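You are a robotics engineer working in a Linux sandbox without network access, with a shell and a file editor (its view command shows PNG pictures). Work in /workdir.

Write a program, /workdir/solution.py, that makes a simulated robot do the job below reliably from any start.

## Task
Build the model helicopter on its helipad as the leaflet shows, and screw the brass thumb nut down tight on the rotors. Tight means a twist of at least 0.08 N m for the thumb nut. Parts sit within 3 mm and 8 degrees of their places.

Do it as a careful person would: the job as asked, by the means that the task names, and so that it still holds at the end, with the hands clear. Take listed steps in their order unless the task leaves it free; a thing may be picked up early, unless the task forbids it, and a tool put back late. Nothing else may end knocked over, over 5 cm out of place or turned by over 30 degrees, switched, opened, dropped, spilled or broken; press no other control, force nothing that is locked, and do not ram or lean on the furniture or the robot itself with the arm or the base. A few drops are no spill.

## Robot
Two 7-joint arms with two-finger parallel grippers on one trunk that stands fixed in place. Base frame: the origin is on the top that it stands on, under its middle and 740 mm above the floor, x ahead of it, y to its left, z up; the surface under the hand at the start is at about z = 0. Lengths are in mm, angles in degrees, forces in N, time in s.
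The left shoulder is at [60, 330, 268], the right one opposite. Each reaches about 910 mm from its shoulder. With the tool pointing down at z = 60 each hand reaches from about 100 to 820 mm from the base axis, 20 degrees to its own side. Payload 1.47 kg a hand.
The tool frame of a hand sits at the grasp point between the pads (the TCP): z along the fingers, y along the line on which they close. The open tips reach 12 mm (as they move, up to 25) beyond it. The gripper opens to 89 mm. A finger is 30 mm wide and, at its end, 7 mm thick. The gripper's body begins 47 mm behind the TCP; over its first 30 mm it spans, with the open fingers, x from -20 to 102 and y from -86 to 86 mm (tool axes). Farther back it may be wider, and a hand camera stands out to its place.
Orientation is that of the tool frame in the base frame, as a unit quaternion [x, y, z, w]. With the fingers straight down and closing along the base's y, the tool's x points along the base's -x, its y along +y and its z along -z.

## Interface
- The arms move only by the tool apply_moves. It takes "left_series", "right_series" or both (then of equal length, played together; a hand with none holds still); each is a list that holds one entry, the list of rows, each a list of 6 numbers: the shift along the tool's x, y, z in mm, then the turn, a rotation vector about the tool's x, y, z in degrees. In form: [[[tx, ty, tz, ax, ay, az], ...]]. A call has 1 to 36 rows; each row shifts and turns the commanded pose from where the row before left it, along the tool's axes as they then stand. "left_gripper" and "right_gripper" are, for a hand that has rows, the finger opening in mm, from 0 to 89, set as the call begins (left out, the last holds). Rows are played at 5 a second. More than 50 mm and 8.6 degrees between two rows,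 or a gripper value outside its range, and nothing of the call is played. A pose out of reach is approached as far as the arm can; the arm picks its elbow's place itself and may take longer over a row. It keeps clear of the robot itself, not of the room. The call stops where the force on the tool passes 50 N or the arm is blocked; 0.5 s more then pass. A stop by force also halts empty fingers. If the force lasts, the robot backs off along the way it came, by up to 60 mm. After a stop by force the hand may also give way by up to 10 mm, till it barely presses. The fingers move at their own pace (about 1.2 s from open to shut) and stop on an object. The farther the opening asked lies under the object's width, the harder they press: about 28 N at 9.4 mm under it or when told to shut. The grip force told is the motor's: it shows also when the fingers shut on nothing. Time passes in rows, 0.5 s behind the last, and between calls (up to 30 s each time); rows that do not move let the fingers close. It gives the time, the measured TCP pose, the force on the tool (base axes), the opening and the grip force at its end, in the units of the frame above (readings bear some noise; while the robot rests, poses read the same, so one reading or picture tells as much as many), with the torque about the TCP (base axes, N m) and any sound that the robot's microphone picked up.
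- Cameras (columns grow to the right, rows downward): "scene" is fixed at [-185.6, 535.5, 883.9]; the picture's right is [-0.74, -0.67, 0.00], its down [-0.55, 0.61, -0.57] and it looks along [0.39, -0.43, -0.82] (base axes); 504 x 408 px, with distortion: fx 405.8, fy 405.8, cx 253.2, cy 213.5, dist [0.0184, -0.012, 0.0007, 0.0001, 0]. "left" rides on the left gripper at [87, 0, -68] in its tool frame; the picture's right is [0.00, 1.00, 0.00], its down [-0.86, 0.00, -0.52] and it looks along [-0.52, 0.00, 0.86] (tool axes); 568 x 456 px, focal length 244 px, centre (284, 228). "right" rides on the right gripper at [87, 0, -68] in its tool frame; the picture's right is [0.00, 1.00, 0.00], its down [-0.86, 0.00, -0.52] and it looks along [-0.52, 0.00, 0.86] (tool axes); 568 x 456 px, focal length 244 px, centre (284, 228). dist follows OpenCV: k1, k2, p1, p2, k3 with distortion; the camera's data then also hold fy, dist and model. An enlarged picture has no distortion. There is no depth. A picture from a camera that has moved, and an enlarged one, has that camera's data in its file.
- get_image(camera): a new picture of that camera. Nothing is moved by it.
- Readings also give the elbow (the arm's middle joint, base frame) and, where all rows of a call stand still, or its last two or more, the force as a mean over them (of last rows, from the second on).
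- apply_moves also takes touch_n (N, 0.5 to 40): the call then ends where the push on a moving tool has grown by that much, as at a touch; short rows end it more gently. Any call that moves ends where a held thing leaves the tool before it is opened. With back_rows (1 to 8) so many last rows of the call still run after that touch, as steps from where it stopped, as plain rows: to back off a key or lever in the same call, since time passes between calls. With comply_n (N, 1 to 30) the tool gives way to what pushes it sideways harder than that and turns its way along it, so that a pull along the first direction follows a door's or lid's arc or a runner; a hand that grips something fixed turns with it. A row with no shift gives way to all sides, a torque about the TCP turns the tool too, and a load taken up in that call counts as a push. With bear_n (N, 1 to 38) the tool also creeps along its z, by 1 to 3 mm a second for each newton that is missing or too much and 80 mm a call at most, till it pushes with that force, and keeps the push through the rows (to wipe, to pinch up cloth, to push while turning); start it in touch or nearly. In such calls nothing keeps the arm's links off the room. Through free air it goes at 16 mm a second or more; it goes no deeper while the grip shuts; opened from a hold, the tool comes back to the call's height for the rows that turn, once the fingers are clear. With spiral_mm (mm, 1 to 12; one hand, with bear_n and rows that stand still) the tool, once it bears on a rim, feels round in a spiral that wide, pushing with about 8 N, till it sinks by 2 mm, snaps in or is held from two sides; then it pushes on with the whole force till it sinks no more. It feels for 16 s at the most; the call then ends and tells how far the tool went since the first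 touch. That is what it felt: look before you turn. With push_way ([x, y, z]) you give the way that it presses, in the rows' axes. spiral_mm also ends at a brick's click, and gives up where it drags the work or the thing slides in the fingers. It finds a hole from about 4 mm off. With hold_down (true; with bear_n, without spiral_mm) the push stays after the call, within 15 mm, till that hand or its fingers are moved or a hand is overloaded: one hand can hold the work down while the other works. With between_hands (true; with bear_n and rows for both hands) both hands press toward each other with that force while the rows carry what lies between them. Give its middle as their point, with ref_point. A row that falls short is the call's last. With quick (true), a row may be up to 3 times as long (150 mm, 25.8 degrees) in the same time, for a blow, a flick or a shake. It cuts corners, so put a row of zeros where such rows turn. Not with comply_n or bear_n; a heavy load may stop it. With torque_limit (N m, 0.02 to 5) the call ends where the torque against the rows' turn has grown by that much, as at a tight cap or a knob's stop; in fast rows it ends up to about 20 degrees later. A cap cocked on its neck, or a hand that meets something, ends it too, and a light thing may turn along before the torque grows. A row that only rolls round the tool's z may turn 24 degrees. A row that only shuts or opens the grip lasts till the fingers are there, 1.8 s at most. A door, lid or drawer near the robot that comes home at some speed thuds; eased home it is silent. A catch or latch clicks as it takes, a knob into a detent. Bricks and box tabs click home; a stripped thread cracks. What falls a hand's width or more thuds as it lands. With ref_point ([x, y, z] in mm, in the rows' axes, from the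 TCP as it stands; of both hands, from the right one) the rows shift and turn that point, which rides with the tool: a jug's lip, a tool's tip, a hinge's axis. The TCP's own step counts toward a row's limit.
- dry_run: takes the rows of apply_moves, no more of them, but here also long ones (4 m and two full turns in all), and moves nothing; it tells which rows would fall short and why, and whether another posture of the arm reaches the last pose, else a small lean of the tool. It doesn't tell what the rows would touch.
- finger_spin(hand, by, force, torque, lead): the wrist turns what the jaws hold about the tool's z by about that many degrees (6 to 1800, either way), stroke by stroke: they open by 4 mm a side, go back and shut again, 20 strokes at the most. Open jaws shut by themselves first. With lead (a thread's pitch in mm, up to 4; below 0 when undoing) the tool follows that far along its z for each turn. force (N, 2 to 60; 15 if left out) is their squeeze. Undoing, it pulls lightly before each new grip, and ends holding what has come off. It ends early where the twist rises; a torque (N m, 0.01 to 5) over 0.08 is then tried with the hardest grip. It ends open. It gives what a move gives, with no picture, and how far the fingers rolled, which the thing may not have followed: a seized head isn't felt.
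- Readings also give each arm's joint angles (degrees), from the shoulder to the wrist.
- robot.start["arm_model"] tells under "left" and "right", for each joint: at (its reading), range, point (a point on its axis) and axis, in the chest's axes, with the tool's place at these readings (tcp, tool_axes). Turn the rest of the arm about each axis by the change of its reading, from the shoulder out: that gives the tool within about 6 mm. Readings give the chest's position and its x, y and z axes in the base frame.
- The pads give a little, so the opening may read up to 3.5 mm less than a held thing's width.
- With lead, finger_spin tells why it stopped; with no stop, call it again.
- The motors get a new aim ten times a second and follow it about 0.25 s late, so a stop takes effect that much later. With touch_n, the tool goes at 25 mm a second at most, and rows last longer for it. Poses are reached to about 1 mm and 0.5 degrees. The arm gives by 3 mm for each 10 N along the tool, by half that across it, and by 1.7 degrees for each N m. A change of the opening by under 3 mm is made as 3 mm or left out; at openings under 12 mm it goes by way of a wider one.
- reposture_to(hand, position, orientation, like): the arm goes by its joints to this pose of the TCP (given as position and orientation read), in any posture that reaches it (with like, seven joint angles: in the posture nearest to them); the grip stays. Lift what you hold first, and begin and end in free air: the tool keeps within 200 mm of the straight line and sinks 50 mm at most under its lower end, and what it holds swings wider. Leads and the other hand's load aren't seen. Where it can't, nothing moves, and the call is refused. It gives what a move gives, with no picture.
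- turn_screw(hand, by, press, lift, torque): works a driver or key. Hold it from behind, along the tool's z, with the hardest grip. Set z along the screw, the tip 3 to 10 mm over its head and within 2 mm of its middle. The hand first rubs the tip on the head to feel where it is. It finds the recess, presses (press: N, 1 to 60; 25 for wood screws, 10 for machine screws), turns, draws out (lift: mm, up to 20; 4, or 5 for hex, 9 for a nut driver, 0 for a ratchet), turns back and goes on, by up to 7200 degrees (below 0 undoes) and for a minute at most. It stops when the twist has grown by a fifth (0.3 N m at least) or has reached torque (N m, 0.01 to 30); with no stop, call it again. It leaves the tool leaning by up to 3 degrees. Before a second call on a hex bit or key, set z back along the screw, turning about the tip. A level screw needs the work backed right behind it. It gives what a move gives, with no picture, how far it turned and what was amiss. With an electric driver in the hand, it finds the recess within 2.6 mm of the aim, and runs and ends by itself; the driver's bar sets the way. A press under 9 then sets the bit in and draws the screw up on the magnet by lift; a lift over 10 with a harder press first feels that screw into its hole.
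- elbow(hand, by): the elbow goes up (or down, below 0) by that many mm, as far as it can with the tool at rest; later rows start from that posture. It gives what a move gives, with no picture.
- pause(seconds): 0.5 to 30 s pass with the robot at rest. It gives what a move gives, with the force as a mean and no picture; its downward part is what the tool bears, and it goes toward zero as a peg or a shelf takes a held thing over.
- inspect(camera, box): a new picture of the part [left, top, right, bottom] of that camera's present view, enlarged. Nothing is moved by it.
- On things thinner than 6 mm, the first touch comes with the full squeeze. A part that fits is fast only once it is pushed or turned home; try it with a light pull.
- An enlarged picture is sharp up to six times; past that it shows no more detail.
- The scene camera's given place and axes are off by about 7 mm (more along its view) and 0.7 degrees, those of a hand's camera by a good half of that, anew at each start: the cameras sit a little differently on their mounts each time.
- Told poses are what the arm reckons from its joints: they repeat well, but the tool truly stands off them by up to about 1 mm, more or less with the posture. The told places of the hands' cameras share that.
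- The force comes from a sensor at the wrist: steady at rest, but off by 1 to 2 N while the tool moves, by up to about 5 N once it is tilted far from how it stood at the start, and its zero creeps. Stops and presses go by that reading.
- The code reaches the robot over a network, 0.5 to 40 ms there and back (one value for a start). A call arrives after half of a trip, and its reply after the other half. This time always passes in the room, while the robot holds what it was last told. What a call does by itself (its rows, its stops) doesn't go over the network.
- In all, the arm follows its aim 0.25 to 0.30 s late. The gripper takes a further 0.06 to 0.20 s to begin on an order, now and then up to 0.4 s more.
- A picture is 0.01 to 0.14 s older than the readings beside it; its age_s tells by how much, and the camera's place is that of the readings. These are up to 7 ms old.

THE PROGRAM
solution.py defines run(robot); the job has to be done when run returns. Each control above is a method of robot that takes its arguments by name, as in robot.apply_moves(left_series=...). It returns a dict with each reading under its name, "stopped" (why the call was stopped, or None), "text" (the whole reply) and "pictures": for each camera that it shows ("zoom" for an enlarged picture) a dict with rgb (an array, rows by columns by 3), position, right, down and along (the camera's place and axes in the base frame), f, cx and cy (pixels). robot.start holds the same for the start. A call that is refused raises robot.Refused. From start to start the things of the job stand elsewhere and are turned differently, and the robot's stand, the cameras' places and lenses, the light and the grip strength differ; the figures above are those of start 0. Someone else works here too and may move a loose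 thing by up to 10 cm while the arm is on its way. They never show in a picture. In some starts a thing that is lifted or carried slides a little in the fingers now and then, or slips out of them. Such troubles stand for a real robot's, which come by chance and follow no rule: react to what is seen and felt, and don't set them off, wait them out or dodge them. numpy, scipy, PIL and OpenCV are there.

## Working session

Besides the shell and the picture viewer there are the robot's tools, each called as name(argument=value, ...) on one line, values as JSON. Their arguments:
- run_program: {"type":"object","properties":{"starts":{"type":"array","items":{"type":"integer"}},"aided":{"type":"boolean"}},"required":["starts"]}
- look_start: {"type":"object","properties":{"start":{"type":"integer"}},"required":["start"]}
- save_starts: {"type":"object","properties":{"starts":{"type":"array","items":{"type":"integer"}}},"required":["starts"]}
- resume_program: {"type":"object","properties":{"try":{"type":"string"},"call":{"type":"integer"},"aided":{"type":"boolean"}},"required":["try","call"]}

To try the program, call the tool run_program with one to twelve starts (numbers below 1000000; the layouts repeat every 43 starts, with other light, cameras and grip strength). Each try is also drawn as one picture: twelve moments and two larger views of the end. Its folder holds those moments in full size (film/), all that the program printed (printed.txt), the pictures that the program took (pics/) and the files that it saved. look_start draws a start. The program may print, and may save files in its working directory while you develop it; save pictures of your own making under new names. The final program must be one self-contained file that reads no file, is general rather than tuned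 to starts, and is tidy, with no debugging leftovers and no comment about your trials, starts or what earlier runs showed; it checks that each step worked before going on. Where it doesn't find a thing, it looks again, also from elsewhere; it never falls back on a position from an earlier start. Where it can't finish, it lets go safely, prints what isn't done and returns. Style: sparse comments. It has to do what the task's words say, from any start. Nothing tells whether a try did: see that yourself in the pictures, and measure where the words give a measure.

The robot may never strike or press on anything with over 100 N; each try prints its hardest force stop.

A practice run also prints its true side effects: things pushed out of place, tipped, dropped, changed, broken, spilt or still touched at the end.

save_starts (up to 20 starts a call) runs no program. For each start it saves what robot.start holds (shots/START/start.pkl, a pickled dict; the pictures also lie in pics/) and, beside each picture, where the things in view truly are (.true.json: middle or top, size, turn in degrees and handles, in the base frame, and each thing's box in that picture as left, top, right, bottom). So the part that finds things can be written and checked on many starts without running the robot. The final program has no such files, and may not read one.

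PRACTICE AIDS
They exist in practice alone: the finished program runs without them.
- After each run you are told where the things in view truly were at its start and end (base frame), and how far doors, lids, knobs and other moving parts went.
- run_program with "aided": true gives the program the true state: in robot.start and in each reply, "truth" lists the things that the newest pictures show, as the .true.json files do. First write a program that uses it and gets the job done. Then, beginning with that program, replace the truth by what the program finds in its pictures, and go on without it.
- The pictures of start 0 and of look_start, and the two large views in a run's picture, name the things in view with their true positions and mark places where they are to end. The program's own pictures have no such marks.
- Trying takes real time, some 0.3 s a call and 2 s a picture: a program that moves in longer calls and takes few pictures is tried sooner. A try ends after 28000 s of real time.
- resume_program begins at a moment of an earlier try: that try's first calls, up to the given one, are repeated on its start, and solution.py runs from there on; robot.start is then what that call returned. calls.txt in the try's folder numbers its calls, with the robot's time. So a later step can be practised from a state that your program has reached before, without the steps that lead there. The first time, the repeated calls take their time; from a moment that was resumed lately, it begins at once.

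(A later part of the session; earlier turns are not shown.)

```bash
cd /workdir && cat src/h_job.py
```

```text
from g_plan import *

RIGID = ("helipad", "gear", "cabin", "canopy", "cowl")
SURVEYS = ((320, 170, 0), (270, 280, 50), (330, 90, -45))
CALIBRATION = (((180,), (0,)), ((45, 90), (30,)), ((270, 315), (30,)), ((135, 225), (-15,)))
# Shifts along and across the hand that are tried when a part doesn't start on its pins.
PROBES = ((0, 0), (0, 0), (1.5, 0), (-1.5, 0), (0, 1.3), (0, -1.3), (3, 0), (-3, 0))
# Shifts and turns that are tried when it catches on its way down.
NUDGES = ((0, 0, 0), (0, 0, 0), (0.9, 0, 0), (-0.9, 0, 0), (0, 0.8, 0), (0, -0.8, 0), (0, 0, 3), (0, 0, -3))
# These parts sit close by a wall of the cabin, and come down this far from their seats till they are past its top.
STANDOFF = {"boom": -4, "canopy": 4}
# These parts' seats overhang, so that a firm push would tip what they sit on.
OVERHANGING = ("canopy", "fin")
ROTORS = ("rotor", "second rotor")
TWIST, PITCH, NUT_HOME = 0.12, 1.0, 98


def on_helipad(name):
    return np.zeros(3) if name == "helipad" else on_helipad(STEPS[name][0]) + STEPS[name][1]


@functools.lru_cache(maxsize=None)
def assembly(names):
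    return joined([(SHAPES[name], on_helipad(name)) for name in names])


def hand_axes(T):
    """Level axes along and across the jaws, and the upright."""
    y = unit(T[:3, 1] * (1, 1, 0))
    return np.c_[np.cross(y, Z), y, Z]


def turned(T, pivot, R):
    return pose(pivot - R @ pivot, R) @ T


class Job(Planner):
    """Builds the helicopter step by step."""

    def __init__(self, robot):
        super().__init__(robot)
        self.built, self.doubtful, self.shifted, self.surveys, self.anchor = ["helipad"], set(), set(), 0, None
        self.handled, self.troubled, self.tight = "gear", False, False

    def points(self, name):
        shape, T = self.things[name]
        return apply(T, shape.points)

    def put(self, name, T):
        self.things[name] = SHAPES[kind_of(name)], T

    def survey(self):
        """Takes panoramas of the table, from other places each time."""
        x, y, yaw = SURVEYS[self.surveys % len(SURVEYS)]
        self.panoramas, self.surveys = [], self.surveys + 1
        for arm in self.arms:
            side = np.sign(arm.base[1])
            for T in (sighting(np.array([x, side * y, 0]), 470, side * yaw * share, 15) for share in (1, 0.5, 0)):
                q = self.posture(arm, T)
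                if q is not None and self.hand_gap(T, 89, None) > 15:
                    self.go(arm, T, q)
                    arm.grip(89)
                    self.panoramas.append(arm.panorama())
                    break

    def search(self):
        """Finds the loose parts in the panoramas."""
        loose = [name for name in STEPS if name not in self.built]
        self.find_parts(loose, min(2 + self.surveys, 8))
        self.doubtful = {name for name in loose if self.merits.get(name, 0) < 0.95 or kind_of(name) == "rotor"}

    def find_helipad(self):
        aboard = {name: self.things.pop(name) for name in self.built[1:]}
        fits = self.spot("helipad", self.panoramas, self.on_table, False)
        self.things.update(aboard)
        if not fits or fits[0].merit < 0.4:
            raise Trouble("the helipad isn't in sight")
        self.move_helipad(fits[0].pose)
        self.anchor = fits[0].pose

    def move_helipad(self, T):
        for name in self.built[1:]:
            self.put(name, T @ inv(self.things["helipad"][1]) @ self.things[name][1])
        self.put("helipad", T)

    def prepare(self, name):
        """Finds everything and works out how the cameras sit."""
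        self.things.setdefault("leaflet", (SHAPES["leaflet"], pose((435, 0, 0))))  # keeps the hands off the far side
        self.survey()
        self.find_room()
        self.find_helipad()
        for arm in self.arms[::-1]:
            views = []
            for yaws, leans in CALIBRATION:
                with contextlib.suppress(Trouble):
                    views.append(self.observe(self.points("helipad"), "helipad", (), [arm], leans, yaws))
            while len(views) < len(CALIBRATION):
                views.append(self.observe(self.points("helipad"), "helipad", views, [arm]))
            self.calibrate(arm, views)
        for view in self.panoramas:
            view.camera = view.told @ min(self.arms, key=lambda arm: abs(arm.base[1] - view.eye[1])).mount
        self.play, self.anchor = 0.5, self.things["helipad"][1]
        self.find_room()
        self.search()
        say({k: round(float(v), 2) for k, v in self.merits.items()}, self.anchor[:3, 3], self.anchor[2, :3] * 57.3)  #DEV
        return True

    def close_views(self, pts, name):
        views = [self.observe(pts, name)]
        with contextlib.suppress(Trouble):
            views.append(self.observe(pts, name, views))
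        return views

    def examine(self, name, guess):
        """The fits of a part near a guess, from close by."""
        self.things.pop(name, None)
        views = self.close_views(apply(guess, SHAPES[kind_of(name)].points), name)
        fits = self.measure(name, views, guess)
        note(self, "examine %.2f" % (fits[0].merit if fits else 0), name, (fits or [None])[0], views)  #DEV
        return fits

    def likely_places(self, name):
        """Where a part was last known to be, then where new surveys suggest it."""
        if name in self.things:
            yield self.things[name][1]
        for _ in SURVEYS:
            self.survey()
            self.search()
            note(self, "survey", name, (self.last[name] or [None])[0], self.panoramas)  #DEV
            leads = [self.things[name][1]] if name in self.things else []
            for T in self.leads[name]:
                if all(np.linalg.norm((T - other)[:3, 3]) > 40 for other in leads):
                    leads.append(T)
            yield from leads[:3]

    def locate(self, name):
        """Makes sure of where a part lies."""
        if name in self.things and name not in self.doubtful and self.things[name][1][2, 2] > 0.9999:
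            return
        fits = []
        for guess in self.likely_places(name):
            with contextlib.suppress(Trouble):
                fits = ranked(fits + self.examine(name, guess))
            if fits and fits[0].merit > 0.9:
                break
        if not fits or fits[0].merit < 0.7:
            raise Trouble(f"the {name} is nowhere to be seen")
        self.put(name, fits[0].pose)
        self.doubtful.discard(name)

    def follow(self, name, arm):
        """Corrects a part's place by a look from where the hand is."""
        shape, T = self.things[name]
        view, others = arm.look(self.points(name)), self.standing(name, "board")
        fit = ranked(judged(shape, Fit(shape, T, [view], reaches, (4, 4, 0.02, 0.02, 0.02, 5), others=others), [view], others)
                     for reaches in ((6, 4, 2.5, 1.5, 1), (3, 2, 1.5, 1)))[0]
        note(self, "follow", name, fit, [view], T)  #DEV
        if fit.seen > 10:
            if fit.merit < 0.6:
                raise Trouble(f"the {name} isn't where it was")
            self.put(name, fit.pose @ pose(R=rot(Z, -rotvec(inv(T) @ fit.pose)[2] * (name in ROUND))))

    def guarded(self, arm, T, step=10):
        """Moves to a pose, ready to stop at a touch; returns what the arm falls short by."""
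        stopped = arm.move(T, step, touch_n=5)
        error = T[:3, 3] - arm.tool[:3, 3]
        if stopped or np.linalg.norm(error) > 3.5:
            raise Trouble(f"the {arm.side} hand was held up: {stopped or 'out of reach'}")
        return error

    @contextlib.contextmanager
    def attempting(self, arm, T):
        """Makes the planner shy of a pose at which something goes wrong."""
        try:
            yield
        except Trouble:
            self.setbacks.append((arm, T))
            raise

    def approach(self, arm, T, top):
        """Travels to the top pose in a posture from which the arm can go on down to T."""
        low = self.posture(arm, T)
        q = self.posture(arm, top) if low is None else self.posture(arm, top, low)
        try:
            if q is None:
                raise NoWay(f"the {arm.side} arm has no posture for that")
            self.go(arm, top, q)
            if arm.falls_short([shifted(T, (top - T)[:3, 3] / 2), T]):
                raise NoWay(f"the {arm.side} arm can't get down there")
        except NoWay:
            self.setbacks += [(arm, T)] * 3
            raise

    def pick(self, plan):
        name, arm, hold, shape = plan.name, plan.arm, plan.hold, self.things[plan.name][0]
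        self.handled = name
        on_part = inv(self.things[name][1]) @ hold.pick
        self.approach(arm, hold.pick, self.hover(hold.pick, -hold.pick[:3, 2], 50))
        arm.grip(plan.opening)
        in_hand = apply(inv(on_part), shape.probes)
        between = in_hand[np.all(np.abs(in_hand[:, :2]) < (22, plan.opening / 2 + 14), 1)]
        with self.attempting(arm, hold.pick):
            self.follow(name, arm)
            for back in (50, np.clip(fingertip(plan.opening) - between[:, 2].min() + 5, 10, 30)):
                self.guarded(arm, self.things[name][1] @ on_part @ pose(-back * Z))
            self.follow(name, arm)
            T = self.things[name][1] @ on_part
            arm.move(shifted(T, self.guarded(arm, T @ pose(-6 * Z))), 3, touch_n=3)
            off = apply(inv(T), arm.tool[:3, 3])
            if abs(off[2]) > 3:
                raise Trouble(f"the fingers don't get round the {name}")
            arm.grip(max(0, hold.grip.width - 14))
            say("grip", name, off.round(1), arm.width, hold.grip.width)  #DEV
            if not -min(5.5, 0.7 * hold.grip.width) < arm.width - hold.grip.width < 3:
                raise Trouble(f"the {name} isn't in the fingers as meant")
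        arm.load, arm.span = (shape, pose(-off * (1, 0, 1)) @ inv(hold.tool)), arm.width
        del self.things[name]
        fit = self.held_fit(arm, self.held_view(arm), arm.tool @ arm.load[1], (2, 0.7, 0.25, 1, 0.7, 4), (4, 3, 2, 1.2, 0.8))
        note(self, "gripped", name, fit, [fit.edges[0].view], arm.tool @ arm.load[1], arm)  #DEV
        arm.load = shape, inv(arm.tool) @ fit.pose
        self.rise(name, arm)

    def rise(self, name, arm):
        """Lifts a part straight up till it is clear of everything."""
        heights = [self.hover(arm.aim, Z, 5, arm.load)]
        heights += [shifted(heights[0], Z * more) for more in range(10, 130, 10)]
        T = next((T for T in heights if gap(arm.load[0], T @ arm.load[1], self.standing(), 8) >= 8), heights[0])
        if arm.move(T, 15) or not arm.holding:
            raise Trouble(f"the {name} didn't come up with the hand")

    def held_view(self, arm):
        pts = apply(arm.load[1], arm.load[0].probes)
        return arm.look(apply(arm.tool, pts[np.linalg.norm(pts - 20 * Z, axis=1) < 55]), 12)

    def held_fit(self, arm, view, guess, spread, reaches):
        shape, grasp = arm.load[0], apply(inv(arm.load[1]), 20 * Z)
        others = self.standing("board")
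        fit = judged(shape, Fit(shape, guess, [view], reaches, spread, hand_axes(arm.tool), others, pivot=grasp), [view], others)
        if shape in (SHAPES[kind] for kind in ROUND):
            fit.pose = fit.pose @ pose(R=rot(Z, -rotvec(inv(guess) @ fit.pose)[2]))
        return fit

    def check_hold(self, name, arm):
        """Looks how the part sits in the fingers, in which it may have slid."""
        if not arm.holding:
            raise Trouble(f"the {name} has slipped out")
        view, T, axes = self.held_view(arm), arm.tool @ arm.load[1], hand_axes(arm.tool)
        fit = same = self.held_fit(arm, view, T, (1, 0.5, 0.1, 0.3, 0.3, 1), (1.5, 1, 0.8))
        for along, down, turn in ((0, 0, 0), (0, 4, 0), (0, 9, 0), (4, 2, 0), (-4, 2, 0), (0, 2, 12), (0, 2, -12)):
            guess = shifted(turned(T, apply(arm.tool, 20 * Z), rot(axes[:, 1], turn)), axes @ (along, 0, -down))
            other = self.held_fit(arm, view, guess, (4, 0.7, 4, 1, 8, 2), (4, 3, 2, 1.2, 0.8, 0.8))
            if other.support > max(fit.support, same.support + 0.07):
                fit = other
        note(self, "held" if fit is same else "SLID %.2f" % same.support, name, fit, [view], T, arm)  #DEV
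        if fit.support < 0.5:
            raise Trouble(f"the {name} isn't seen in the fingers as it should be")
        arm.load = arm.load[0], inv(arm.tool) @ fit.pose

    def model_view(self, name, arm):
        ring = self.seat(name)[:3, 3] + np.array([X, -X, Y, -Y]) * 100
        view = arm.look(np.vstack([ring + Z * STEPS[name][2], ring * (1, 1, 0) + 26 * Z]), 0)
        if arm.load:
            view.blockers.append((arm.load[0], arm.tool @ arm.load[1]))
        return view

    def fit_helipad(self, name, views):
        """Corrects the model's place, as the last of the views has it."""
        rigid = tuple(part for part in self.built if part in RIGID)
        shape, T, others = assembly(rigid), self.things["helipad"][1], self.standing("board", *rigid)
        pivot = on_helipad(name) * (1, 1, 0)
        level = turned(T, apply(T, pivot), swing(T[:3, 2], self.anchor[:3, 2]))
        level = shifted(level, Z * (apply(self.anchor, pivot) - apply(T, pivot))[2])
        options = dict(others=others, pivot=pivot)
        fit = Fit(shape, level, views, (2.5, 1.5, 1, 0.8), (5, 5, 0.6, 0.25, 0.25, 3), **options)
        if min(fit.supports, default=0) < 0.6:
            other = locked(shape, T, views[-1:], 4, spread=(10, 10, 2, 1.5, 1.5, 5), **options)
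            if other.support > 0.1 + max(fit.supports[-1:], default=0):
                fit, self.anchor = other, other.pose
                del views[:-1]
        note(self, "pad", shape, fit, views[-1:], T)  #DEV
        if fit.supports[-1:] < [0.35]:
            self.doubtful.add("helipad")
            raise Trouble("the helipad has moved")
        self.move_helipad(shifted(fit.pose, -fit.offsets[-1]))
        if STEPS[name][0] == "boom":
            shape, T = self.things["boom"]
            fit = Fit(shape, T, views[-1:], (4, 2.5, 1.5, 1, 0.8), (0.4, 0.4, 0.1, 0.3, 0.3, 3),
                      others=self.standing("board", "boom"), pivot=np.array([50, 0, 0]))
            note(self, "boom", "boom", fit, views[-1:], T)  #DEV
            if fit.support < 0.45 and fit.seen > 30:
                self.doubtful.add("boom")
                raise Trouble("the boom isn't where it was")
            self.put("boom", fit.pose)

    def lower(self, name, arm, goal):
        """Feels its way down to a goal from just over the pins; tells whether the part went home."""
        def height():
            return (arm.tool - goal)[:3, 3] @ seat[:3, 2]

        seat, depth = self.seat(name), STEPS[name][2]
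        beyond, push = (1.5, 4) if name in OVERHANGING else (5, 6)
        for along, across, turn in NUDGES:
            T = shifted(turned(goal, seat[:3, 3], rot(seat[:3, 2], turn)), hand_axes(goal) @ (along, across, 0))
            if along or across or turn:
                arm.move(shifted(T, seat[:3, 2] * (height() + 1)), 2)
< truncated lines 307-316 >
... height() > depth - 2.5:
                break
        arm.move(shifted(goal, seat[:3, 2] * (depth + 4)), 5)
        return False

    def mount(self, name, arm, symmetry):
        """Sets the held part on its pins or on the mast, and lets go."""
        def goal(height=0, standoff=0):
            return self.seat(name) @ pose((standoff, 0, height)) @ symmetry @ inv(arm.load[1])

        def look():
            self.check_hold(name, arm)
            views.append(self.model_view(name, arm))
            self.fit_helipad(name, views)

        depth, standoff, views = STEPS[name][2], STANDOFF.get(name, 0), []
        self.approach(arm, goal(), self.hover(goal(0, standoff), self.seat(name)[:3, 2], depth + 50, arm.load))
        look()
        with self.attempting(arm, goal()):
            for attempt, (along, across) in enumerate(PROBES):
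                if attempt < 2:
                    self.guarded(arm, goal(depth + 8, standoff))
                    look()
                probe = hand_axes(arm.tool) @ (along, across, 0)
                T = shifted(goal(depth + 3), probe)
                stopped = arm.move(T, 10, touch_n=4)
                error = (T - arm.tool)[:3, 3] * (1, 1, 0)
                say(" try", attempt, error.round(1), stopped and stopped[:60])  #DEV
                if not arm.holding:
                    raise Trouble(f"the {name} has slipped out")
                if stopped or np.linalg.norm(error) > 3.5:
                    arm.move(goal(depth + 8, standoff), 5)
                elif self.lower(name, arm, shifted(goal(), probe + error / 2)):
                    self.put(name, self.seat(name))
                    arm.release(10)
                    return
            raise Trouble(f"the {name} doesn't go on")

    def withdraw(self, arm):
        """Draws the open hand back along its fingers, then up."""
        arm.move(arm.aim @ pose(-35 * Z), 8)
        arm.move(self.hover(arm.aim, Z, 35), 20)

    def put_down(self, name, arm):
        """Sets the held part on a free place of the board."""
        self.memory, self.spots = {}, list(self.free_spots(name))
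        _, place = self.setting_down(name, arm, inv(arm.load[1]), arm.width)
        if place is None:
            raise Trouble(f"no place to set the {name} down")
        T = place @ inv(arm.load[1])
        self.approach(arm, T, self.hover(T, Z, 30, arm.load))
        self.guarded(arm, shifted(T, Z * 25))
        arm.move(shifted(T, -Z * 5), 3, touch_n=3)
        arm.move(shifted(arm.aim, Z * 0.7))
        self.let_go(name, arm)

    def let_go(self, name, arm):
        """Opens the fingers little by little, so that a leaning part eases down."""
        self.put(name, arm.tool @ arm.load[1])
        self.doubtful.add(name)
        arm.release(5)
        arm.move(arm.aim @ pose(-10 * Z), 2.5)
        arm.release(8)
        self.withdraw(arm)

    def seat_views(self, name):
        return self.close_views(apply(self.seat(name), SHAPES[kind_of(name)].points), name)

    def sits(self, name, views):
        """Whether the views show the part down on its seat; its place is noted also where it has stuck higher up."""
        def fitted(height, yaw):
            fit = Fit(shape, seat @ pose(Z * height, rot(Z, yaw)), views, (3, 2, 1.2, 0.8), (0.3, 0.3, 0.5, 0.7, 0.7, 4),
                      others=others, pivot=np.zeros(3))
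            fit.off = inv(seat) @ fit.pose
            return judged(shape, fit, views, others, 0.06 * (fit.off[2, 3] < 2.5))

        self.fit_helipad(name, views)
        shape, seat, others = SHAPES[kind_of(name)], self.seat(name), self.standing(name, "board")
        yaws = range(-88, 92, 4) if kind_of(name) == "rotor" else (0,)
        yaw = max(yaws, key=lambda yaw: fitted(0, yaw).merit)
        heights = (0,) if name in self.built else np.arange(0, STEPS[name][2] + 1, 4.5)
        fit = ranked(fitted(height, yaw) for height in heights)[0]
        note(self, "sits %.2f" % fit.merit, name, fit, views, seat)  #DEV
        if fit.merit < 0.87:
            return False
        down = np.linalg.norm(fit.off[:3, 3]) < 2.5 and angle(fit.off[:3, 2], Z) < 5
        yaw = rotvec(fit.off)[2] * (name not in ROUND)
        self.put(name, seat @ pose(R=rot(Z, yaw)) if down else fit.pose)
        return down and abs(yaw) < (15 if kind_of(name) == "rotor" else 5)

    def best_plan(self, name):
        """The plan that leads to the seat or, if that is awkward, to a better place to take the part from."""
        direct = self.plan(name, True)
        if direct.cost < (150 if name in self.shifted else 75):
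            return direct
        aside = self.plan(name, False)
        return aside if aside.cost + 40 < direct.cost else direct

    def choose(self, name):
        """The plan for a part, or first for a loose one that is in its way."""
        plan = self.best_plan(name)
        loose = [other for other in STEPS if other in self.things and other not in (name, *self.built)]
        for room, other in sorted((gap(*self.things[name], [self.things[other]], 45), other) for other in loose):
            if plan.cost > 100 and room < 45:
                thing = self.things.pop(other)
                eased = self.best_plan(name)
                self.things[other] = thing
                say("crowded by", other, round(room), plan.cost, eased.cost)  #DEV
                if eased.cost + 40 <= plan.cost:
                    self.locate(other)
                    clearing = self.plan(other, False)
                    if clearing.cost < plan.cost:
                        return clearing
        if np.isinf(plan.cost):
            del self.things[name]
            raise Trouble(f"no way to take hold of the {name}")
        return plan

    def add(self, name):
        """Has one go at a part; tells whether it is on."""
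        if name == "fin" and "boom" in self.doubtful:
            self.install("boom")
        if name in self.doubtful:
            near = name not in self.things or np.linalg.norm((self.things[name][1] - self.seat(name))[:2, 3]) < 90
            if near and self.sits(name, self.seat_views(name)):
                return True
        self.locate(name)
        plan = self.choose(name)
        say("==", plan.name, desc(self, plan.name, plan, plan.for_seat), self.arms[0].readings["clock"])  #DEV
        self.pick(plan)
        if not plan.for_seat:
            self.put_down(plan.name, plan.arm)
            self.shifted.add(plan.name)
            return False
        self.mount(name, plan.arm, plan.goal)
        self.doubtful.add(name)
        self.withdraw(plan.arm)
        return self.sits(name, [self.model_view(name, plan.arm)])

    def install(self, name):
        """Gets a part onto the model, or makes sure that it is still there."""
        if name in self.built:
            self.built.remove(name)
            self.doubtful.add(name)
        self.persist(self.add, name, 20)
        self.built.append(name)

    def come_down(self, name, poses, opening, *without):
        """Brings an open hand down round a part of the model, to one of some poses on the helipad."""
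        arm, T = self.reach([self.things["helipad"][1] @ T for T in poses], opening, (name, *without))
        on_pad = inv(self.things["helipad"][1]) @ T
        self.approach(arm, T, shifted(T, Z * 70))
        arm.grip(opening)
        self.fit_helipad(name, [self.model_view(name, arm)])
        with self.attempting(arm, T):
            T = self.things["helipad"][1] @ on_pad
            self.guarded(arm, shifted(T, self.guarded(arm, shifted(T, Z * 40))), 4)
        return arm

    def pinch(self, name, spots, width, opening, *without):
        """Lines parts up with the helipad by closing the jaws to their width, with the tips at one of some spots."""
        poses = [pose(on_helipad(name) + spot + Z * fingertip(width), rot(Z, yaw) @ DOWN) for spot in spots for yaw in (0, 180)]
        arm = self.come_down(name, poses, opening, *without)
        arm.grip(width + 1.2)
        arm.release(10)
        self.withdraw(arm)

    def align_tail(self, name):
        """Takes up the boom's play on its pins; tells whether the tail is straight."""
        self.install(name)
        aside = (inv(self.things["helipad"][1]) @ self.things[name][1])[1, 3]
        say("tail %.1f" % aside)  #DEV
        if abs(aside) < 1.4:
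            return True
        self.pinch(name, [(3, -0.9 * np.sign(aside), 2)], 14, 32)
        return False

    def skew(self, views):
        """How far, in degrees, the rotors stand turned from the fuselage at the most."""
        for name in ROTORS:
            self.sits(name, views)
        say("skew", [round(rotvec(inv(self.seat(name)) @ self.things[name][1])[2], 1) for name in ROTORS])  #DEV
        return max(abs(rotvec(inv(self.seat(name)) @ self.things[name][1])[2]) for name in ROTORS)

    def align_rotors(self, name):
        """Turns the rotors along the fuselage; tells whether they are."""
        skew = self.skew(self.seat_views(name))
        if skew < 2.5:
            return True
        self.pinch(ROTORS[0], [(-60, 0, 1), (60, 0, 1)], 12.8, min(80, 26 + 2.7 * skew), ROTORS[1])
        return False

    def over_nut(self):
        top = (inv(self.things["helipad"][1]) @ self.things["nut"][1])[:3, 3] + Z * (4.5 + fingertip(26))
        return self.come_down("nut", [pose(top, rot(Z, yaw) @ DOWN) for yaw in range(0, 360, 30)], 40)

    def spin(self, arm, by):
        """Turns the nut and keeps track of its height; returns why the turning ended early, or None."""
        reply = arm.call("finger_spin", hand=arm.side, by=by, lead=np.sign(by) * PITCH, torque=TWIST if by > 0 else 4 * TWIST)
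        arm.aim = arm.tool
        say({k: v for k, v in reply.items() if k[:4] not in ("left", "righ", "text", "ches", "trut", "pict")}, (inv(self.seat("nut")) @ arm.tool)[:3, 3].round(1))  #DEV
        sunk = np.sign(by) * abs(reply["fingers rolled"]) / 360 * PITCH
        self.put("nut", self.things["nut"][1] @ pose(-Z * min(sunk, self.nut_gap())))
        return reply["stopped"]

    def nut_gap(self):
        return (inv(self.things["cabin"][1]) @ self.things["nut"][1])[2, 3] - NUT_HOME

    def fasten(self, name):
        """Runs the nut down the mast; tells whether it is tight, on rotors that are straight."""
        if name in self.doubtful:
            self.measure_nut(self.seat_views(name))
        arm, stopped = self.over_nut(), None
        for _ in range(5):
            stopped = self.spin(arm, 720)
            if stopped:
                break
            T = self.things[name][1]
            self.guarded(arm, pose(apply(T, Z * (4.5 + fingertip(26))), swing(arm.tool[:3, 2], -T[:3, 2]) @ arm.tool[:3, :3]), 3)
        self.withdraw(arm)
        views = self.seat_views(ROTORS[1])
        skew = self.skew(views)
        self.measure_nut(views)
        if stopped and "torque asked" not in stopped:
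            raise Trouble(f"the nut was held up: {stopped}")
        if stopped and (self.nut_gap() > 2 or skew > 6):
            arm = self.over_nut()
            self.spin(arm, -120)
            self.withdraw(arm)
            self.persist(self.align_rotors, ROTORS[1], 4)
            return False
        return bool(stopped)

    def measure_nut(self, views):
        self.fit_helipad("nut", views)
        shape, seat, others = SHAPES["nut"], self.seat("nut"), self.standing("nut", "board")
        fit = ranked(judged(shape, Fit(shape, seat @ pose(-Z * sunk), views, (2.5, 1.5, 1, 0.8), (0.5, 0.5, 2, 0.5, 0.5, 0.1),
                                       others=others), views, others) for sunk in (0, 3.2, 6.4))[0]
        note(self, "nut %.2f" % fit.merit, "nut", fit, views, seat)  #DEV
        if fit.merit < 0.7:
            raise Trouble("the nut isn't seen on the mast")
        self.put("nut", seat @ pose(Z * (inv(seat) @ fit.pose)[2, 3]))
        self.doubtful.discard("nut")

    def recover(self):
        """Brings the hands back to free air, empty."""
        name = self.handled
        self.doubtful.add(name)
        self.arms[0].call("pause", seconds=0.5)
        for arm in self.arms:
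            arm.aim = arm.tool
            if arm.holding:
                self.rise(name, arm)
                self.put_down(name, arm)
            elif arm.load:
                below = (arm.tool @ arm.load[1])[:3, 3]
                self.put(name, pose((*below[:2], self.ground(below)), (arm.tool @ arm.load[1])[:3, :3]))
                arm.load = None
            if self.hover(arm.aim, Z, 0)[2, 3] > arm.aim[2, 3] + 5 or self.hand_gap(arm.tool, arm.width, None) < 10:
                arm.release(8)
                self.withdraw(arm)
        if "helipad" in self.doubtful and self.play < 1:
            self.survey()
            self.find_helipad()
            self.search()
            self.doubtful.add(name)

    def persist(self, step, name, goes):
        """Repeats a step till it has worked."""
        self.setbacks = []
        for _ in range(goes):
            try:
                if self.troubled:
                    self.recover()
                    self.doubtful.add(name)
                self.troubled = False
                if step(name):
                    self.doubtful.discard(name)
                    return
            except Trouble as trouble:
                print(f"{str(trouble)[:110]}; trying again")
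                say("!!", trouble)  #DEV
                self.troubled = True
        raise Trouble(f"the {name} could not be got right")

    def leave(self):
        """Sets down what is still held and takes the arms out of the way."""
        with contextlib.suppress(Trouble):
            self.recover()
        for arm in self.arms:
            with contextlib.suppress(Trouble):
                if arm.holding:
                    arm.move(shifted(arm.tool, -Z * arm.tool[2, 3]), 5, touch_n=3)
                    self.let_go(self.handled, arm)
                self.retire(arm)

    def build(self):
        if restore(self): return self.go_on()  #DEV
        self.persist(self.prepare, "helipad", 4)
        checkpoint(self); self.go_on()  #DEV
    def go_on(self):  #DEV
        for name in STEPS:
            if name in self.built: continue  #DEV
            self.install(name)
            if name == "cabin":
                self.floor = 62
            checkpoint(self)  #DEV
        with contextlib.suppress(Trouble):  # fasten looks at the rotors again
            self.persist(self.align_rotors, ROTORS[1], 5)
        self.persist(self.fasten, "nut", 6)
        self.tight = True
        self.install("canopy")
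        self.persist(self.align_tail, "fin", 5)


def run(robot):
    job = Job(robot)
    try:
        job.build()
        print("The helicopter is built and its nut is tight.")
    except Trouble as trouble:
        missing = ", ".join(name for name in STEPS if name not in job.built) or "none"
        print(f"Not finished: {trouble}. Parts not on: {missing}. The nut is {'tight' if job.tight else 'not tight'}.")
    job.leave()
    report(job)  #DEV
```

```bash
cd /workdir && sed -n 303,320p src/h_job.py; cat src/g_plan.py; cat dev/sub.py
```

```text
            T = shifted(turned(goal, seat[:3, 3], rot(seat[:3, 2], turn)), hand_axes(goal) @ (along, across, 0))
            if along or across or turn:
                arm.move(shifted(T, seat[:3, 2] * (height() + 1)), 2)
            arm.move(shifted(T, seat[:3, 2] * -beyond), 3, touch_n=push)
            say("  lower %.1f" % height(), arm.read("ft_force"), (arm.tool - goal)[:2, 3].round(1), (arm.readings["stopped"] or "no stop")[:16])  #DEV
            if arm.holding and 12 < height() < depth - 2.5:  # caught on the mast's shoulder
                arm.feel(-seat[:3, 2])
                say("  feel %.1f" % height(), (arm.tool - goal)[:2, 3].round(1), arm.readings["stopped"])  #DEV
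            if not arm.holding:
                raise Trouble(f"the {name} has slipped out")
            if height() < 1.8:
                return True
            if height() > depth - 2.5:
                break
        arm.move(shifted(goal, seat[:3, 2] * (depth + 4)), 5)
        return False

    def mount(self, name, arm, symmetry):
from f_find import *

# In the leaflet's order: each part's support, its seat on that, and how far the pins or the mast reach into it.
STEPS = {"gear": ("helipad", (50, 0, 18), 17), "cabin": ("helipad", (53, 0, 33), 9), "boom": ("cabin", (-102, 0, 24), 9),
         "canopy": ("cabin", (47, 0, 16), 9), "cowl": ("cabin", (-7, 0, 42), 68), "fin": ("boom", (-54.5, 0, 15), 9),
         "rotor": ("cabin", (-3, 0, 58), 52), "spacer": ("cabin", (-3, 0, 72), 38),
         "second rotor": ("cabin", (-3, 0, 84), 26), "nut": ("cabin", (-3, 0, 104.4), 5.6)}

# A grip closes along an axis on a patch that is given by its middle and half sizes.
Grip = collections.namedtuple("Grip", "axis middle half width cost")
GRIPS = {"gear": [Grip(X, (0, 0, 11), (0, 9, 4), 54, 0), Grip(Y, (0, 0, 3.5), (12, 0, 1), 56, 20)]
         + [Grip(Y, (x, y, 3.5), (4, 0, 1), 6, 45) for x in (-37, 37) for y in (-25, 25)],
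         "cabin": [Grip(Y, (18, 0, 31), (10, 0, 9), 44, 0), Grip(Y, (-24, 0, 31), (10, 0, 9), 44, 5),
                   Grip(X, (-3, 0, 38), (0, 12, 3), 64, 40)],
         "boom": [Grip(Y, (46, 0, 8), (10, 0, 5), 22, 0), Grip(Y, (10, 0, 8), (12, 0, 5), 21, 15),
                  Grip(Z, (8, 0, 7.5), (12, 8, 0), 15, 20), Grip(Z, (-27, 17, 11), (8, 6, 0), 3, 40),
                  Grip(Z, (-27, -17, 11), (8, 6, 0), 3, 40)],
         "canopy": [Grip(Y, (0, 0, 7), (12, 0, 4), 41.5, 0), Grip(X, (0, 0, 7), (0, 8, 4), 34, 0)],
         "fin": [Grip(Y, (3, 0, 7), (11, 0, 4), 14, 0), Grip(Y, (-3, 0, 25), (7, 0, 6), 6, 15),
                 Grip(rot(Y, -10.3) @ X, (2, 0, 10), (0, 3, 7), 29.7, 25), Grip(Z, (-7, 0, 16.5), (4, 3, 0), 33, 45)],
         "cowl": [Grip(Y, (0, 0, 10), (12, 0, 5), 34, 0), Grip(X, (0, 0, 10), (0, 9, 5), 52, 8)],
         "rotor": [Grip(Y, (0, 0, 8), (0, 0, 5), 22, 0), Grip(Z, (0, 0, 7), (7, 7, 0), 14, 10),
                   Grip(Z, (31, 0, 9.5), (10, 5, 0), 3, 30), Grip(Z, (-31, 0, 9.5), (10, 5, 0), 3, 30)],
         "spacer": [Grip(rot(Z, a) @ Y, (0, 0, 7), (0, 0, 4), 16, 0) for a in range(0, 180, 15)],
         "nut": [Grip(rot(Z, a) @ Y, (0, 0, 8.5), (0, 0, 3.5), 25.5, 0) for a in range(0, 180, 15)]}

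# pick is the tool's pose in the room, tool its pose on the part once the jaws are shut.
Hold = collections.namedtuple("Hold", "cost grip pick tool")
Plan = collections.namedtuple("Plan", "cost name for_seat arm hold opening goal", defaults=[None] * 6)


@functools.lru_cache(maxsize=None)
def hand_corners(width):
    """The outermost points of the hand while it lets go of something."""
    pts = np.vstack([hand_shape(width + more).points for more in (0, 6)])
    return pts[ConvexHull(pts).vertices]


def by_pose(method):
    """Remembers a planner's answers for poses that are much the same."""
    def remembered(self, key, T, *more):
        entry = method, key, *np.round(T[:3, :3] * 40).flat, *np.round(T[:3, 3] / 15)
        if entry not in self.memory:
            self.memory[entry] = method(self, key, T, *more)
        return self.memory[entry]
    return remembered


class Planner(Bench):
    """Chooses the arm and the hold for a part, and where to set it down if it can't go straight on."""

    def __init__(self, robot):
        super().__init__(robot)
        self.memory, self.spots, self.setbacks = {}, [], []

    def seat(self, name):
        support, place, _ = STEPS[name]
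        return self.things[support][1] @ pose(place)

    def hindrances(self, name):
        return self.standing(name, "board") + self.plinths + [TRUNK]

    def holds(self, name, for_seat):
        """The ways in which the jaws can close on the part as it lies with their tips clear of the ground."""
        T, found = self.things[name][1], []
        tips = np.array([(side, 0, depth) for side in (0, -4, 4, -8, 8, -11, 11) for depth in np.arange(-3, 12, 0.75)])
        for grip in (grip for grip in GRIPS[kind_of(name)] if grip.cost <= 40 or not for_seat):
            patch = np.unique(list(itertools.product(*np.linspace(-1, 1, 5) * np.array(grip.half)[:, None])), axis=0)
            corners = tips[:, None] + [(x, y * (grip.width / 2 + t), 0) for x in range(-15, 16, 5) for y in (-1, 1)
                                       for t in (0, 7)]
            down = X if grip.axis[2] > 0.9 else unit(grip.axis * grip.axis[2] - Z)
            for y, turn, roll in itertools.product((grip.axis, -grip.axis), range(0, 360, 10), (0, -12, 12)):
                z = rot(y, turn) @ down
                if (T[:3, :3] @ z)[2] > -0.5 or for_seat and z[2] > -0.8:
                    continue
                R = np.c_[np.cross(y, z), y, z]
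                taken = T[:3, :3] @ R @ rot(X, roll)
                world = apply(T, grip.middle) + corners @ taken.T
                fits = np.min(world[..., 2] - self.ground(world, -2), 1) > 1.3
                if for_seat:
                    fits &= np.min(grip.middle[2] + corners @ R[2], 1) > 1.5
                across = (patch @ R)[None] - tips[:, None]
                cover = np.mean((np.abs(across[..., 0]) < 13) & (across[..., 2] < -0.4), 1)
                cost = grip.cost + 60 * (1 - cover) + np.abs(tips[:, 0]) + 0.3 * tips[:, 2] + 3 * abs(roll)
                cost += 0.012 * angle(taken[:, 2], -Z) ** 2 + 0.35 * angle(taken[:, 1] * (1, 1, 0), taken[:, 1])
                cost += 0.5 * angle(z, -Z) * for_seat
                cost += 200 * np.maximum(0, 0.35 - cover)
                cost[~fits | (cover < (0.35 if for_seat else 0.15))] = np.inf
                cheapest = cost.reshape(7, -1).argmin(1) + np.arange(7) * len(tips) // 7
                for k in {*cheapest, *(cheapest - 4)[cheapest % 20 >= 4], *(cheapest - 10)[cheapest % 20 >= 10]}:
                    if np.isfinite(cost[k]):
                        tcp = tips[k] - Z * fingertip(grip.width)
                        found.append(Hold(cost[k], grip, pose(apply(T, grip.middle) + taken @ tcp, taken),
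                                          pose(grip.middle + R @ tcp, R)))
        return sorted(found, key=lambda hold: hold.cost)

    def hover(self, T, way, least, load=None):
        """The pose back along a way from T at which the hand is high enough to travel."""
        lowest = apply(T, hand_shape(20).points)[:, 2].min()
        if load:
            lowest = min(lowest, apply(T @ load[1], load[0].points)[:, 2].min())
        return shifted(T, way * least + Z * max(0, self.floor + 4 - lowest - way[2] * least))

    @by_pose
    def effort(self, arm, T, top):
        """How awkward it is for an arm to come down from the top pose to T; infinite if it can't."""
        q = self.posture(arm, T)
        if q is None or self.posture(arm, top, q) is None:
            return np.inf
        leeway = np.minimum(q - arm.range[:, 0], arm.range[:, 1] - q)
        spare = self.arm_gaps(arm, q, self.other(arm).rest).min()
        far = np.linalg.norm((T[:3, 3] - arm.base)[:2])
        failed = [inv(T) @ other for by, other in self.setbacks if by is arm]
        cost = 70 * sum(np.linalg.norm(rotvec(D)) < 20 and np.linalg.norm(D[:3, 3]) < 30 for D in failed)
        return cost + 30 * (q[5] < 0) + np.sum(np.maximum(0, 22 - leeway)) + 0.6 * max(0, 40 - spare) + abs(far - 380) / 30

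    def opening_for(self, name, hold, top):
        """The cost of the tightness round a part, and how wide to open for it."""
        part, others, width = [self.things[name]], self.hindrances(name), round(hold.grip.width)
        solid, best = part + [TABLE, self.things["board"]], (np.inf, None)
        way = [hold.pick @ pose(-Z * back) for back in (0, 12, 30, 50)] + [top]
        if any(gap(hand_shape(width), shifted(hold.pick, Z * up), others, 2) < 1.5 for up in (0, 35, 70, 105)):
            return best
        for more in (16, 10, 6):
            hand, spare = hand_shape(width + more), 12
            if 1.5 * (16 - more) >= best[0] or gap(hand_shape(width + more, "finger"), hold.pick, solid, 4) < 3.5:
                continue
            for T in way:
                spare = gap(hand, T, others, spare)
                if spare < 1.5 or gap(hand, T, solid, 2) < 1:
                    break
            else:
                best = min(best, (0.3 * (12 - spare) ** 2 + 1.5 * (16 - more), width + more))
        return best

    def seating_gap(self, name, T, width):
        """The cost of the tightness round the hand when it sets a part on its seat; infinite if it doesn't fit."""
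        others = self.obstacles(name)
        spare = gap(hand_shape(round(width) + 9, "finger"), T, others, 12)
        if spare < 3.5 or min(gap(hand_shape(round(width) + more), T, others, 2) for more in (0, 9)) < 0.8:
            return np.inf
        return 1.5 * (12 - spare)

    def seating(self, name, arm, hold):
        """The cheapest of the seat's equal poses for this arm and hold, with its cost."""
        seat, options = self.seat(name), [(np.inf, 0, None)]
        for S in likenesses(kind_of(name)):
            T = seat @ S @ hold.tool
            cost = self.effort(arm, T, shifted(T, seat[:3, 2] * (STEPS[name][2] + 60)))
            if name == "nut" and np.isfinite(cost):
                cost += sum(min(40, self.effort(arm, R, R)) for R in (T @ pose(R=rot(Z, by)) for by in (-60, 60))) / 2
            options.append((cost, len(options), S))
        best = np.inf, None
        for cost, _, S in sorted(options):
            if cost < best[0]:
                cost += self.seating_gap(name, seat @ S @ hold.tool, hold.grip.width)
                best = min(best, (cost, S), key=lambda option: option[0])
        return best

    def reach(self, poses, opening, without):
        """The handiest arm and pose, out of some poses, for an open hand that comes from above."""
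        self.memory, options = {}, []
        for T in poses:
            spare = gap(hand_shape(round(opening)), T, self.obstacles(*without), 12)
            options += [(self.effort(arm, T, shifted(T, Z * 70)) - spare, len(options) + i, arm, T)
                        for i, arm in enumerate(self.arms) if spare > 2]
        if not options or np.isinf(min(options)[0]):
            raise Trouble(f"no hand can get to the {without[0]}")
        return min(options)[2:]

    def free_spots(self, name, count=4):
        """Open places on the board, in easy reach."""
        B, shape = self.things["board"][1], SHAPES[kind_of(name)]
        spots = apply(B, [(x, y, 8) for x in range(-90, 101, 20) for y in range(-330, 331, 20)])
        room = np.min([s.distance(apply(inv(T), spots + 8 * Z)) for s, T in self.standing(name, "board")], 0)
        room = np.minimum(room, np.linalg.norm(spots - apply(B, (95, 257, 8)), axis=1) - 35)
        merit = np.minimum(room, 90 + shape.radius / 3) - 0.12 * np.abs(spots[:, 1]) - 0.2 * np.abs(spots[:, 0] - 350)
        for _ in range(count):
            spot = spots[merit.argmax()]
            merit[np.linalg.norm(spots - spot, axis=1) < 90] = -np.inf
            yield spot

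    def releases(self, name, tool, width):
        """The costs of letting a held part go in each attitude, and the heights at which to do it."""
        balance = Balance(kind_of(name))
        lean = np.degrees(np.arccos(np.clip(balance.ups @ -tool[:3, 2], -1, 1)))
        drop = np.maximum(0, 1.5 - np.min(apply(tool, hand_corners(round(width))) @ balance.ups.T, 0) - balance.depth)
        cost = 0.008 * (lean ** 2 + balance.fall ** 2) + 0.3 * balance.fall + 4 * drop + 4 * np.maximum(0, 13 - balance.margin)
        cost += 1.5 * balance.tilt + 60 * (balance.tilt > 10)
        return np.where((lean < 76) & (drop < 20), cost, np.inf), balance.depth + drop

    def setting_down(self, name, arm, tool, width):
        """The cheapest pose on the board in which this arm can let the part go, with its cost."""
        shape, others, best = SHAPES[kind_of(name)], self.hindrances(name), (np.inf, None)
        costs, heights = self.releases(name, tool, width)
        for k in np.argsort(costs)[:2]:
            cost, P = costs[k], pose(Z * heights[k], swing(Balance(kind_of(name)).ups[k], Z))
            ahead = (P @ tool)[:3, 0] + 2 * (P @ tool)[:3, 2]
            P = pose(R=rot(Z, -np.degrees(np.arctan2(ahead[1], ahead[0])))) @ P
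            for (rank, spot), yaw in itertools.product(enumerate(self.spots), range(0, 360, 30)):
                goal = pose(spot, rot(Z, yaw)) @ P
                T = goal @ tool
                total = cost + 4 * rank
                if total < best[0]:
                    total += self.effort(arm, T, self.hover(T, -T[:3, 2], 30))
                if total < best[0] and self.clearance(shape, goal, -15) > -0.5 and gap(shape, goal, others, 30) > 25:
                    spare = min(gap(hand_shape(round(width) + 10), T @ pose(-Z * back), others, 20) for back in (0, 30))
                    if spare > 10 and total + 20 - spare < best[0]:
                        best = total + 20 - spare, goal
        return best

    def plan(self, name, for_seat):
        """The best way to take a part to its seat, or else to a free place; its cost is infinite if there is none."""
        self.memory, self.spots = {}, list(self.free_spots(name))
        holds = self.holds(name, for_seat)
        ahead = [0 if for_seat else self.releases(name, hold.tool, hold.grip.width)[0].min() for hold in holds]
        best, complete = Plan(np.inf), 0
        for least, hold in sorted(zip(ahead, holds), key=lambda pair: pair[0] + pair[1].cost):
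            if least + hold.cost + 8 >= best.cost or complete > 40:
                break
            top = self.hover(hold.pick, -hold.pick[:3, 2], 50)
            efforts = {arm: self.effort(arm, hold.pick, top) for arm in self.arms}
            if least + hold.cost + min(efforts.values()) >= best.cost:
                continue
            tightness, opening = self.opening_for(name, hold, top)
            for arm, effort in efforts.items():
                cost = hold.cost + tightness + effort
                if least + cost < best.cost:
                    more, goal = (self.seating(name, arm, hold) if for_seat else
                                  self.setting_down(name, arm, hold.tool, hold.grip.width))
                    complete += goal is not None
                    if cost + more < best.cost:
                        best = Plan(cost + more, name, for_seat, arm, hold, opening, goal)
        return best
def sub(f,a,b):
    f='/workdir/src/'+f; s=open(f).read(); assert s.count(a)==1,(f,s.count(a),a); open(f,'w').write(s.replace(a,b))
def between(f,a,b,new):
    f='/workdir/src/'+f; s=open(f).read(); assert s.count(a)==1,(f,s.count(a),a); i=s.index(a); j=s.index(b,i+1) if b else len(s); open(f,'w').write(s[:i]+new+s[j:])
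```

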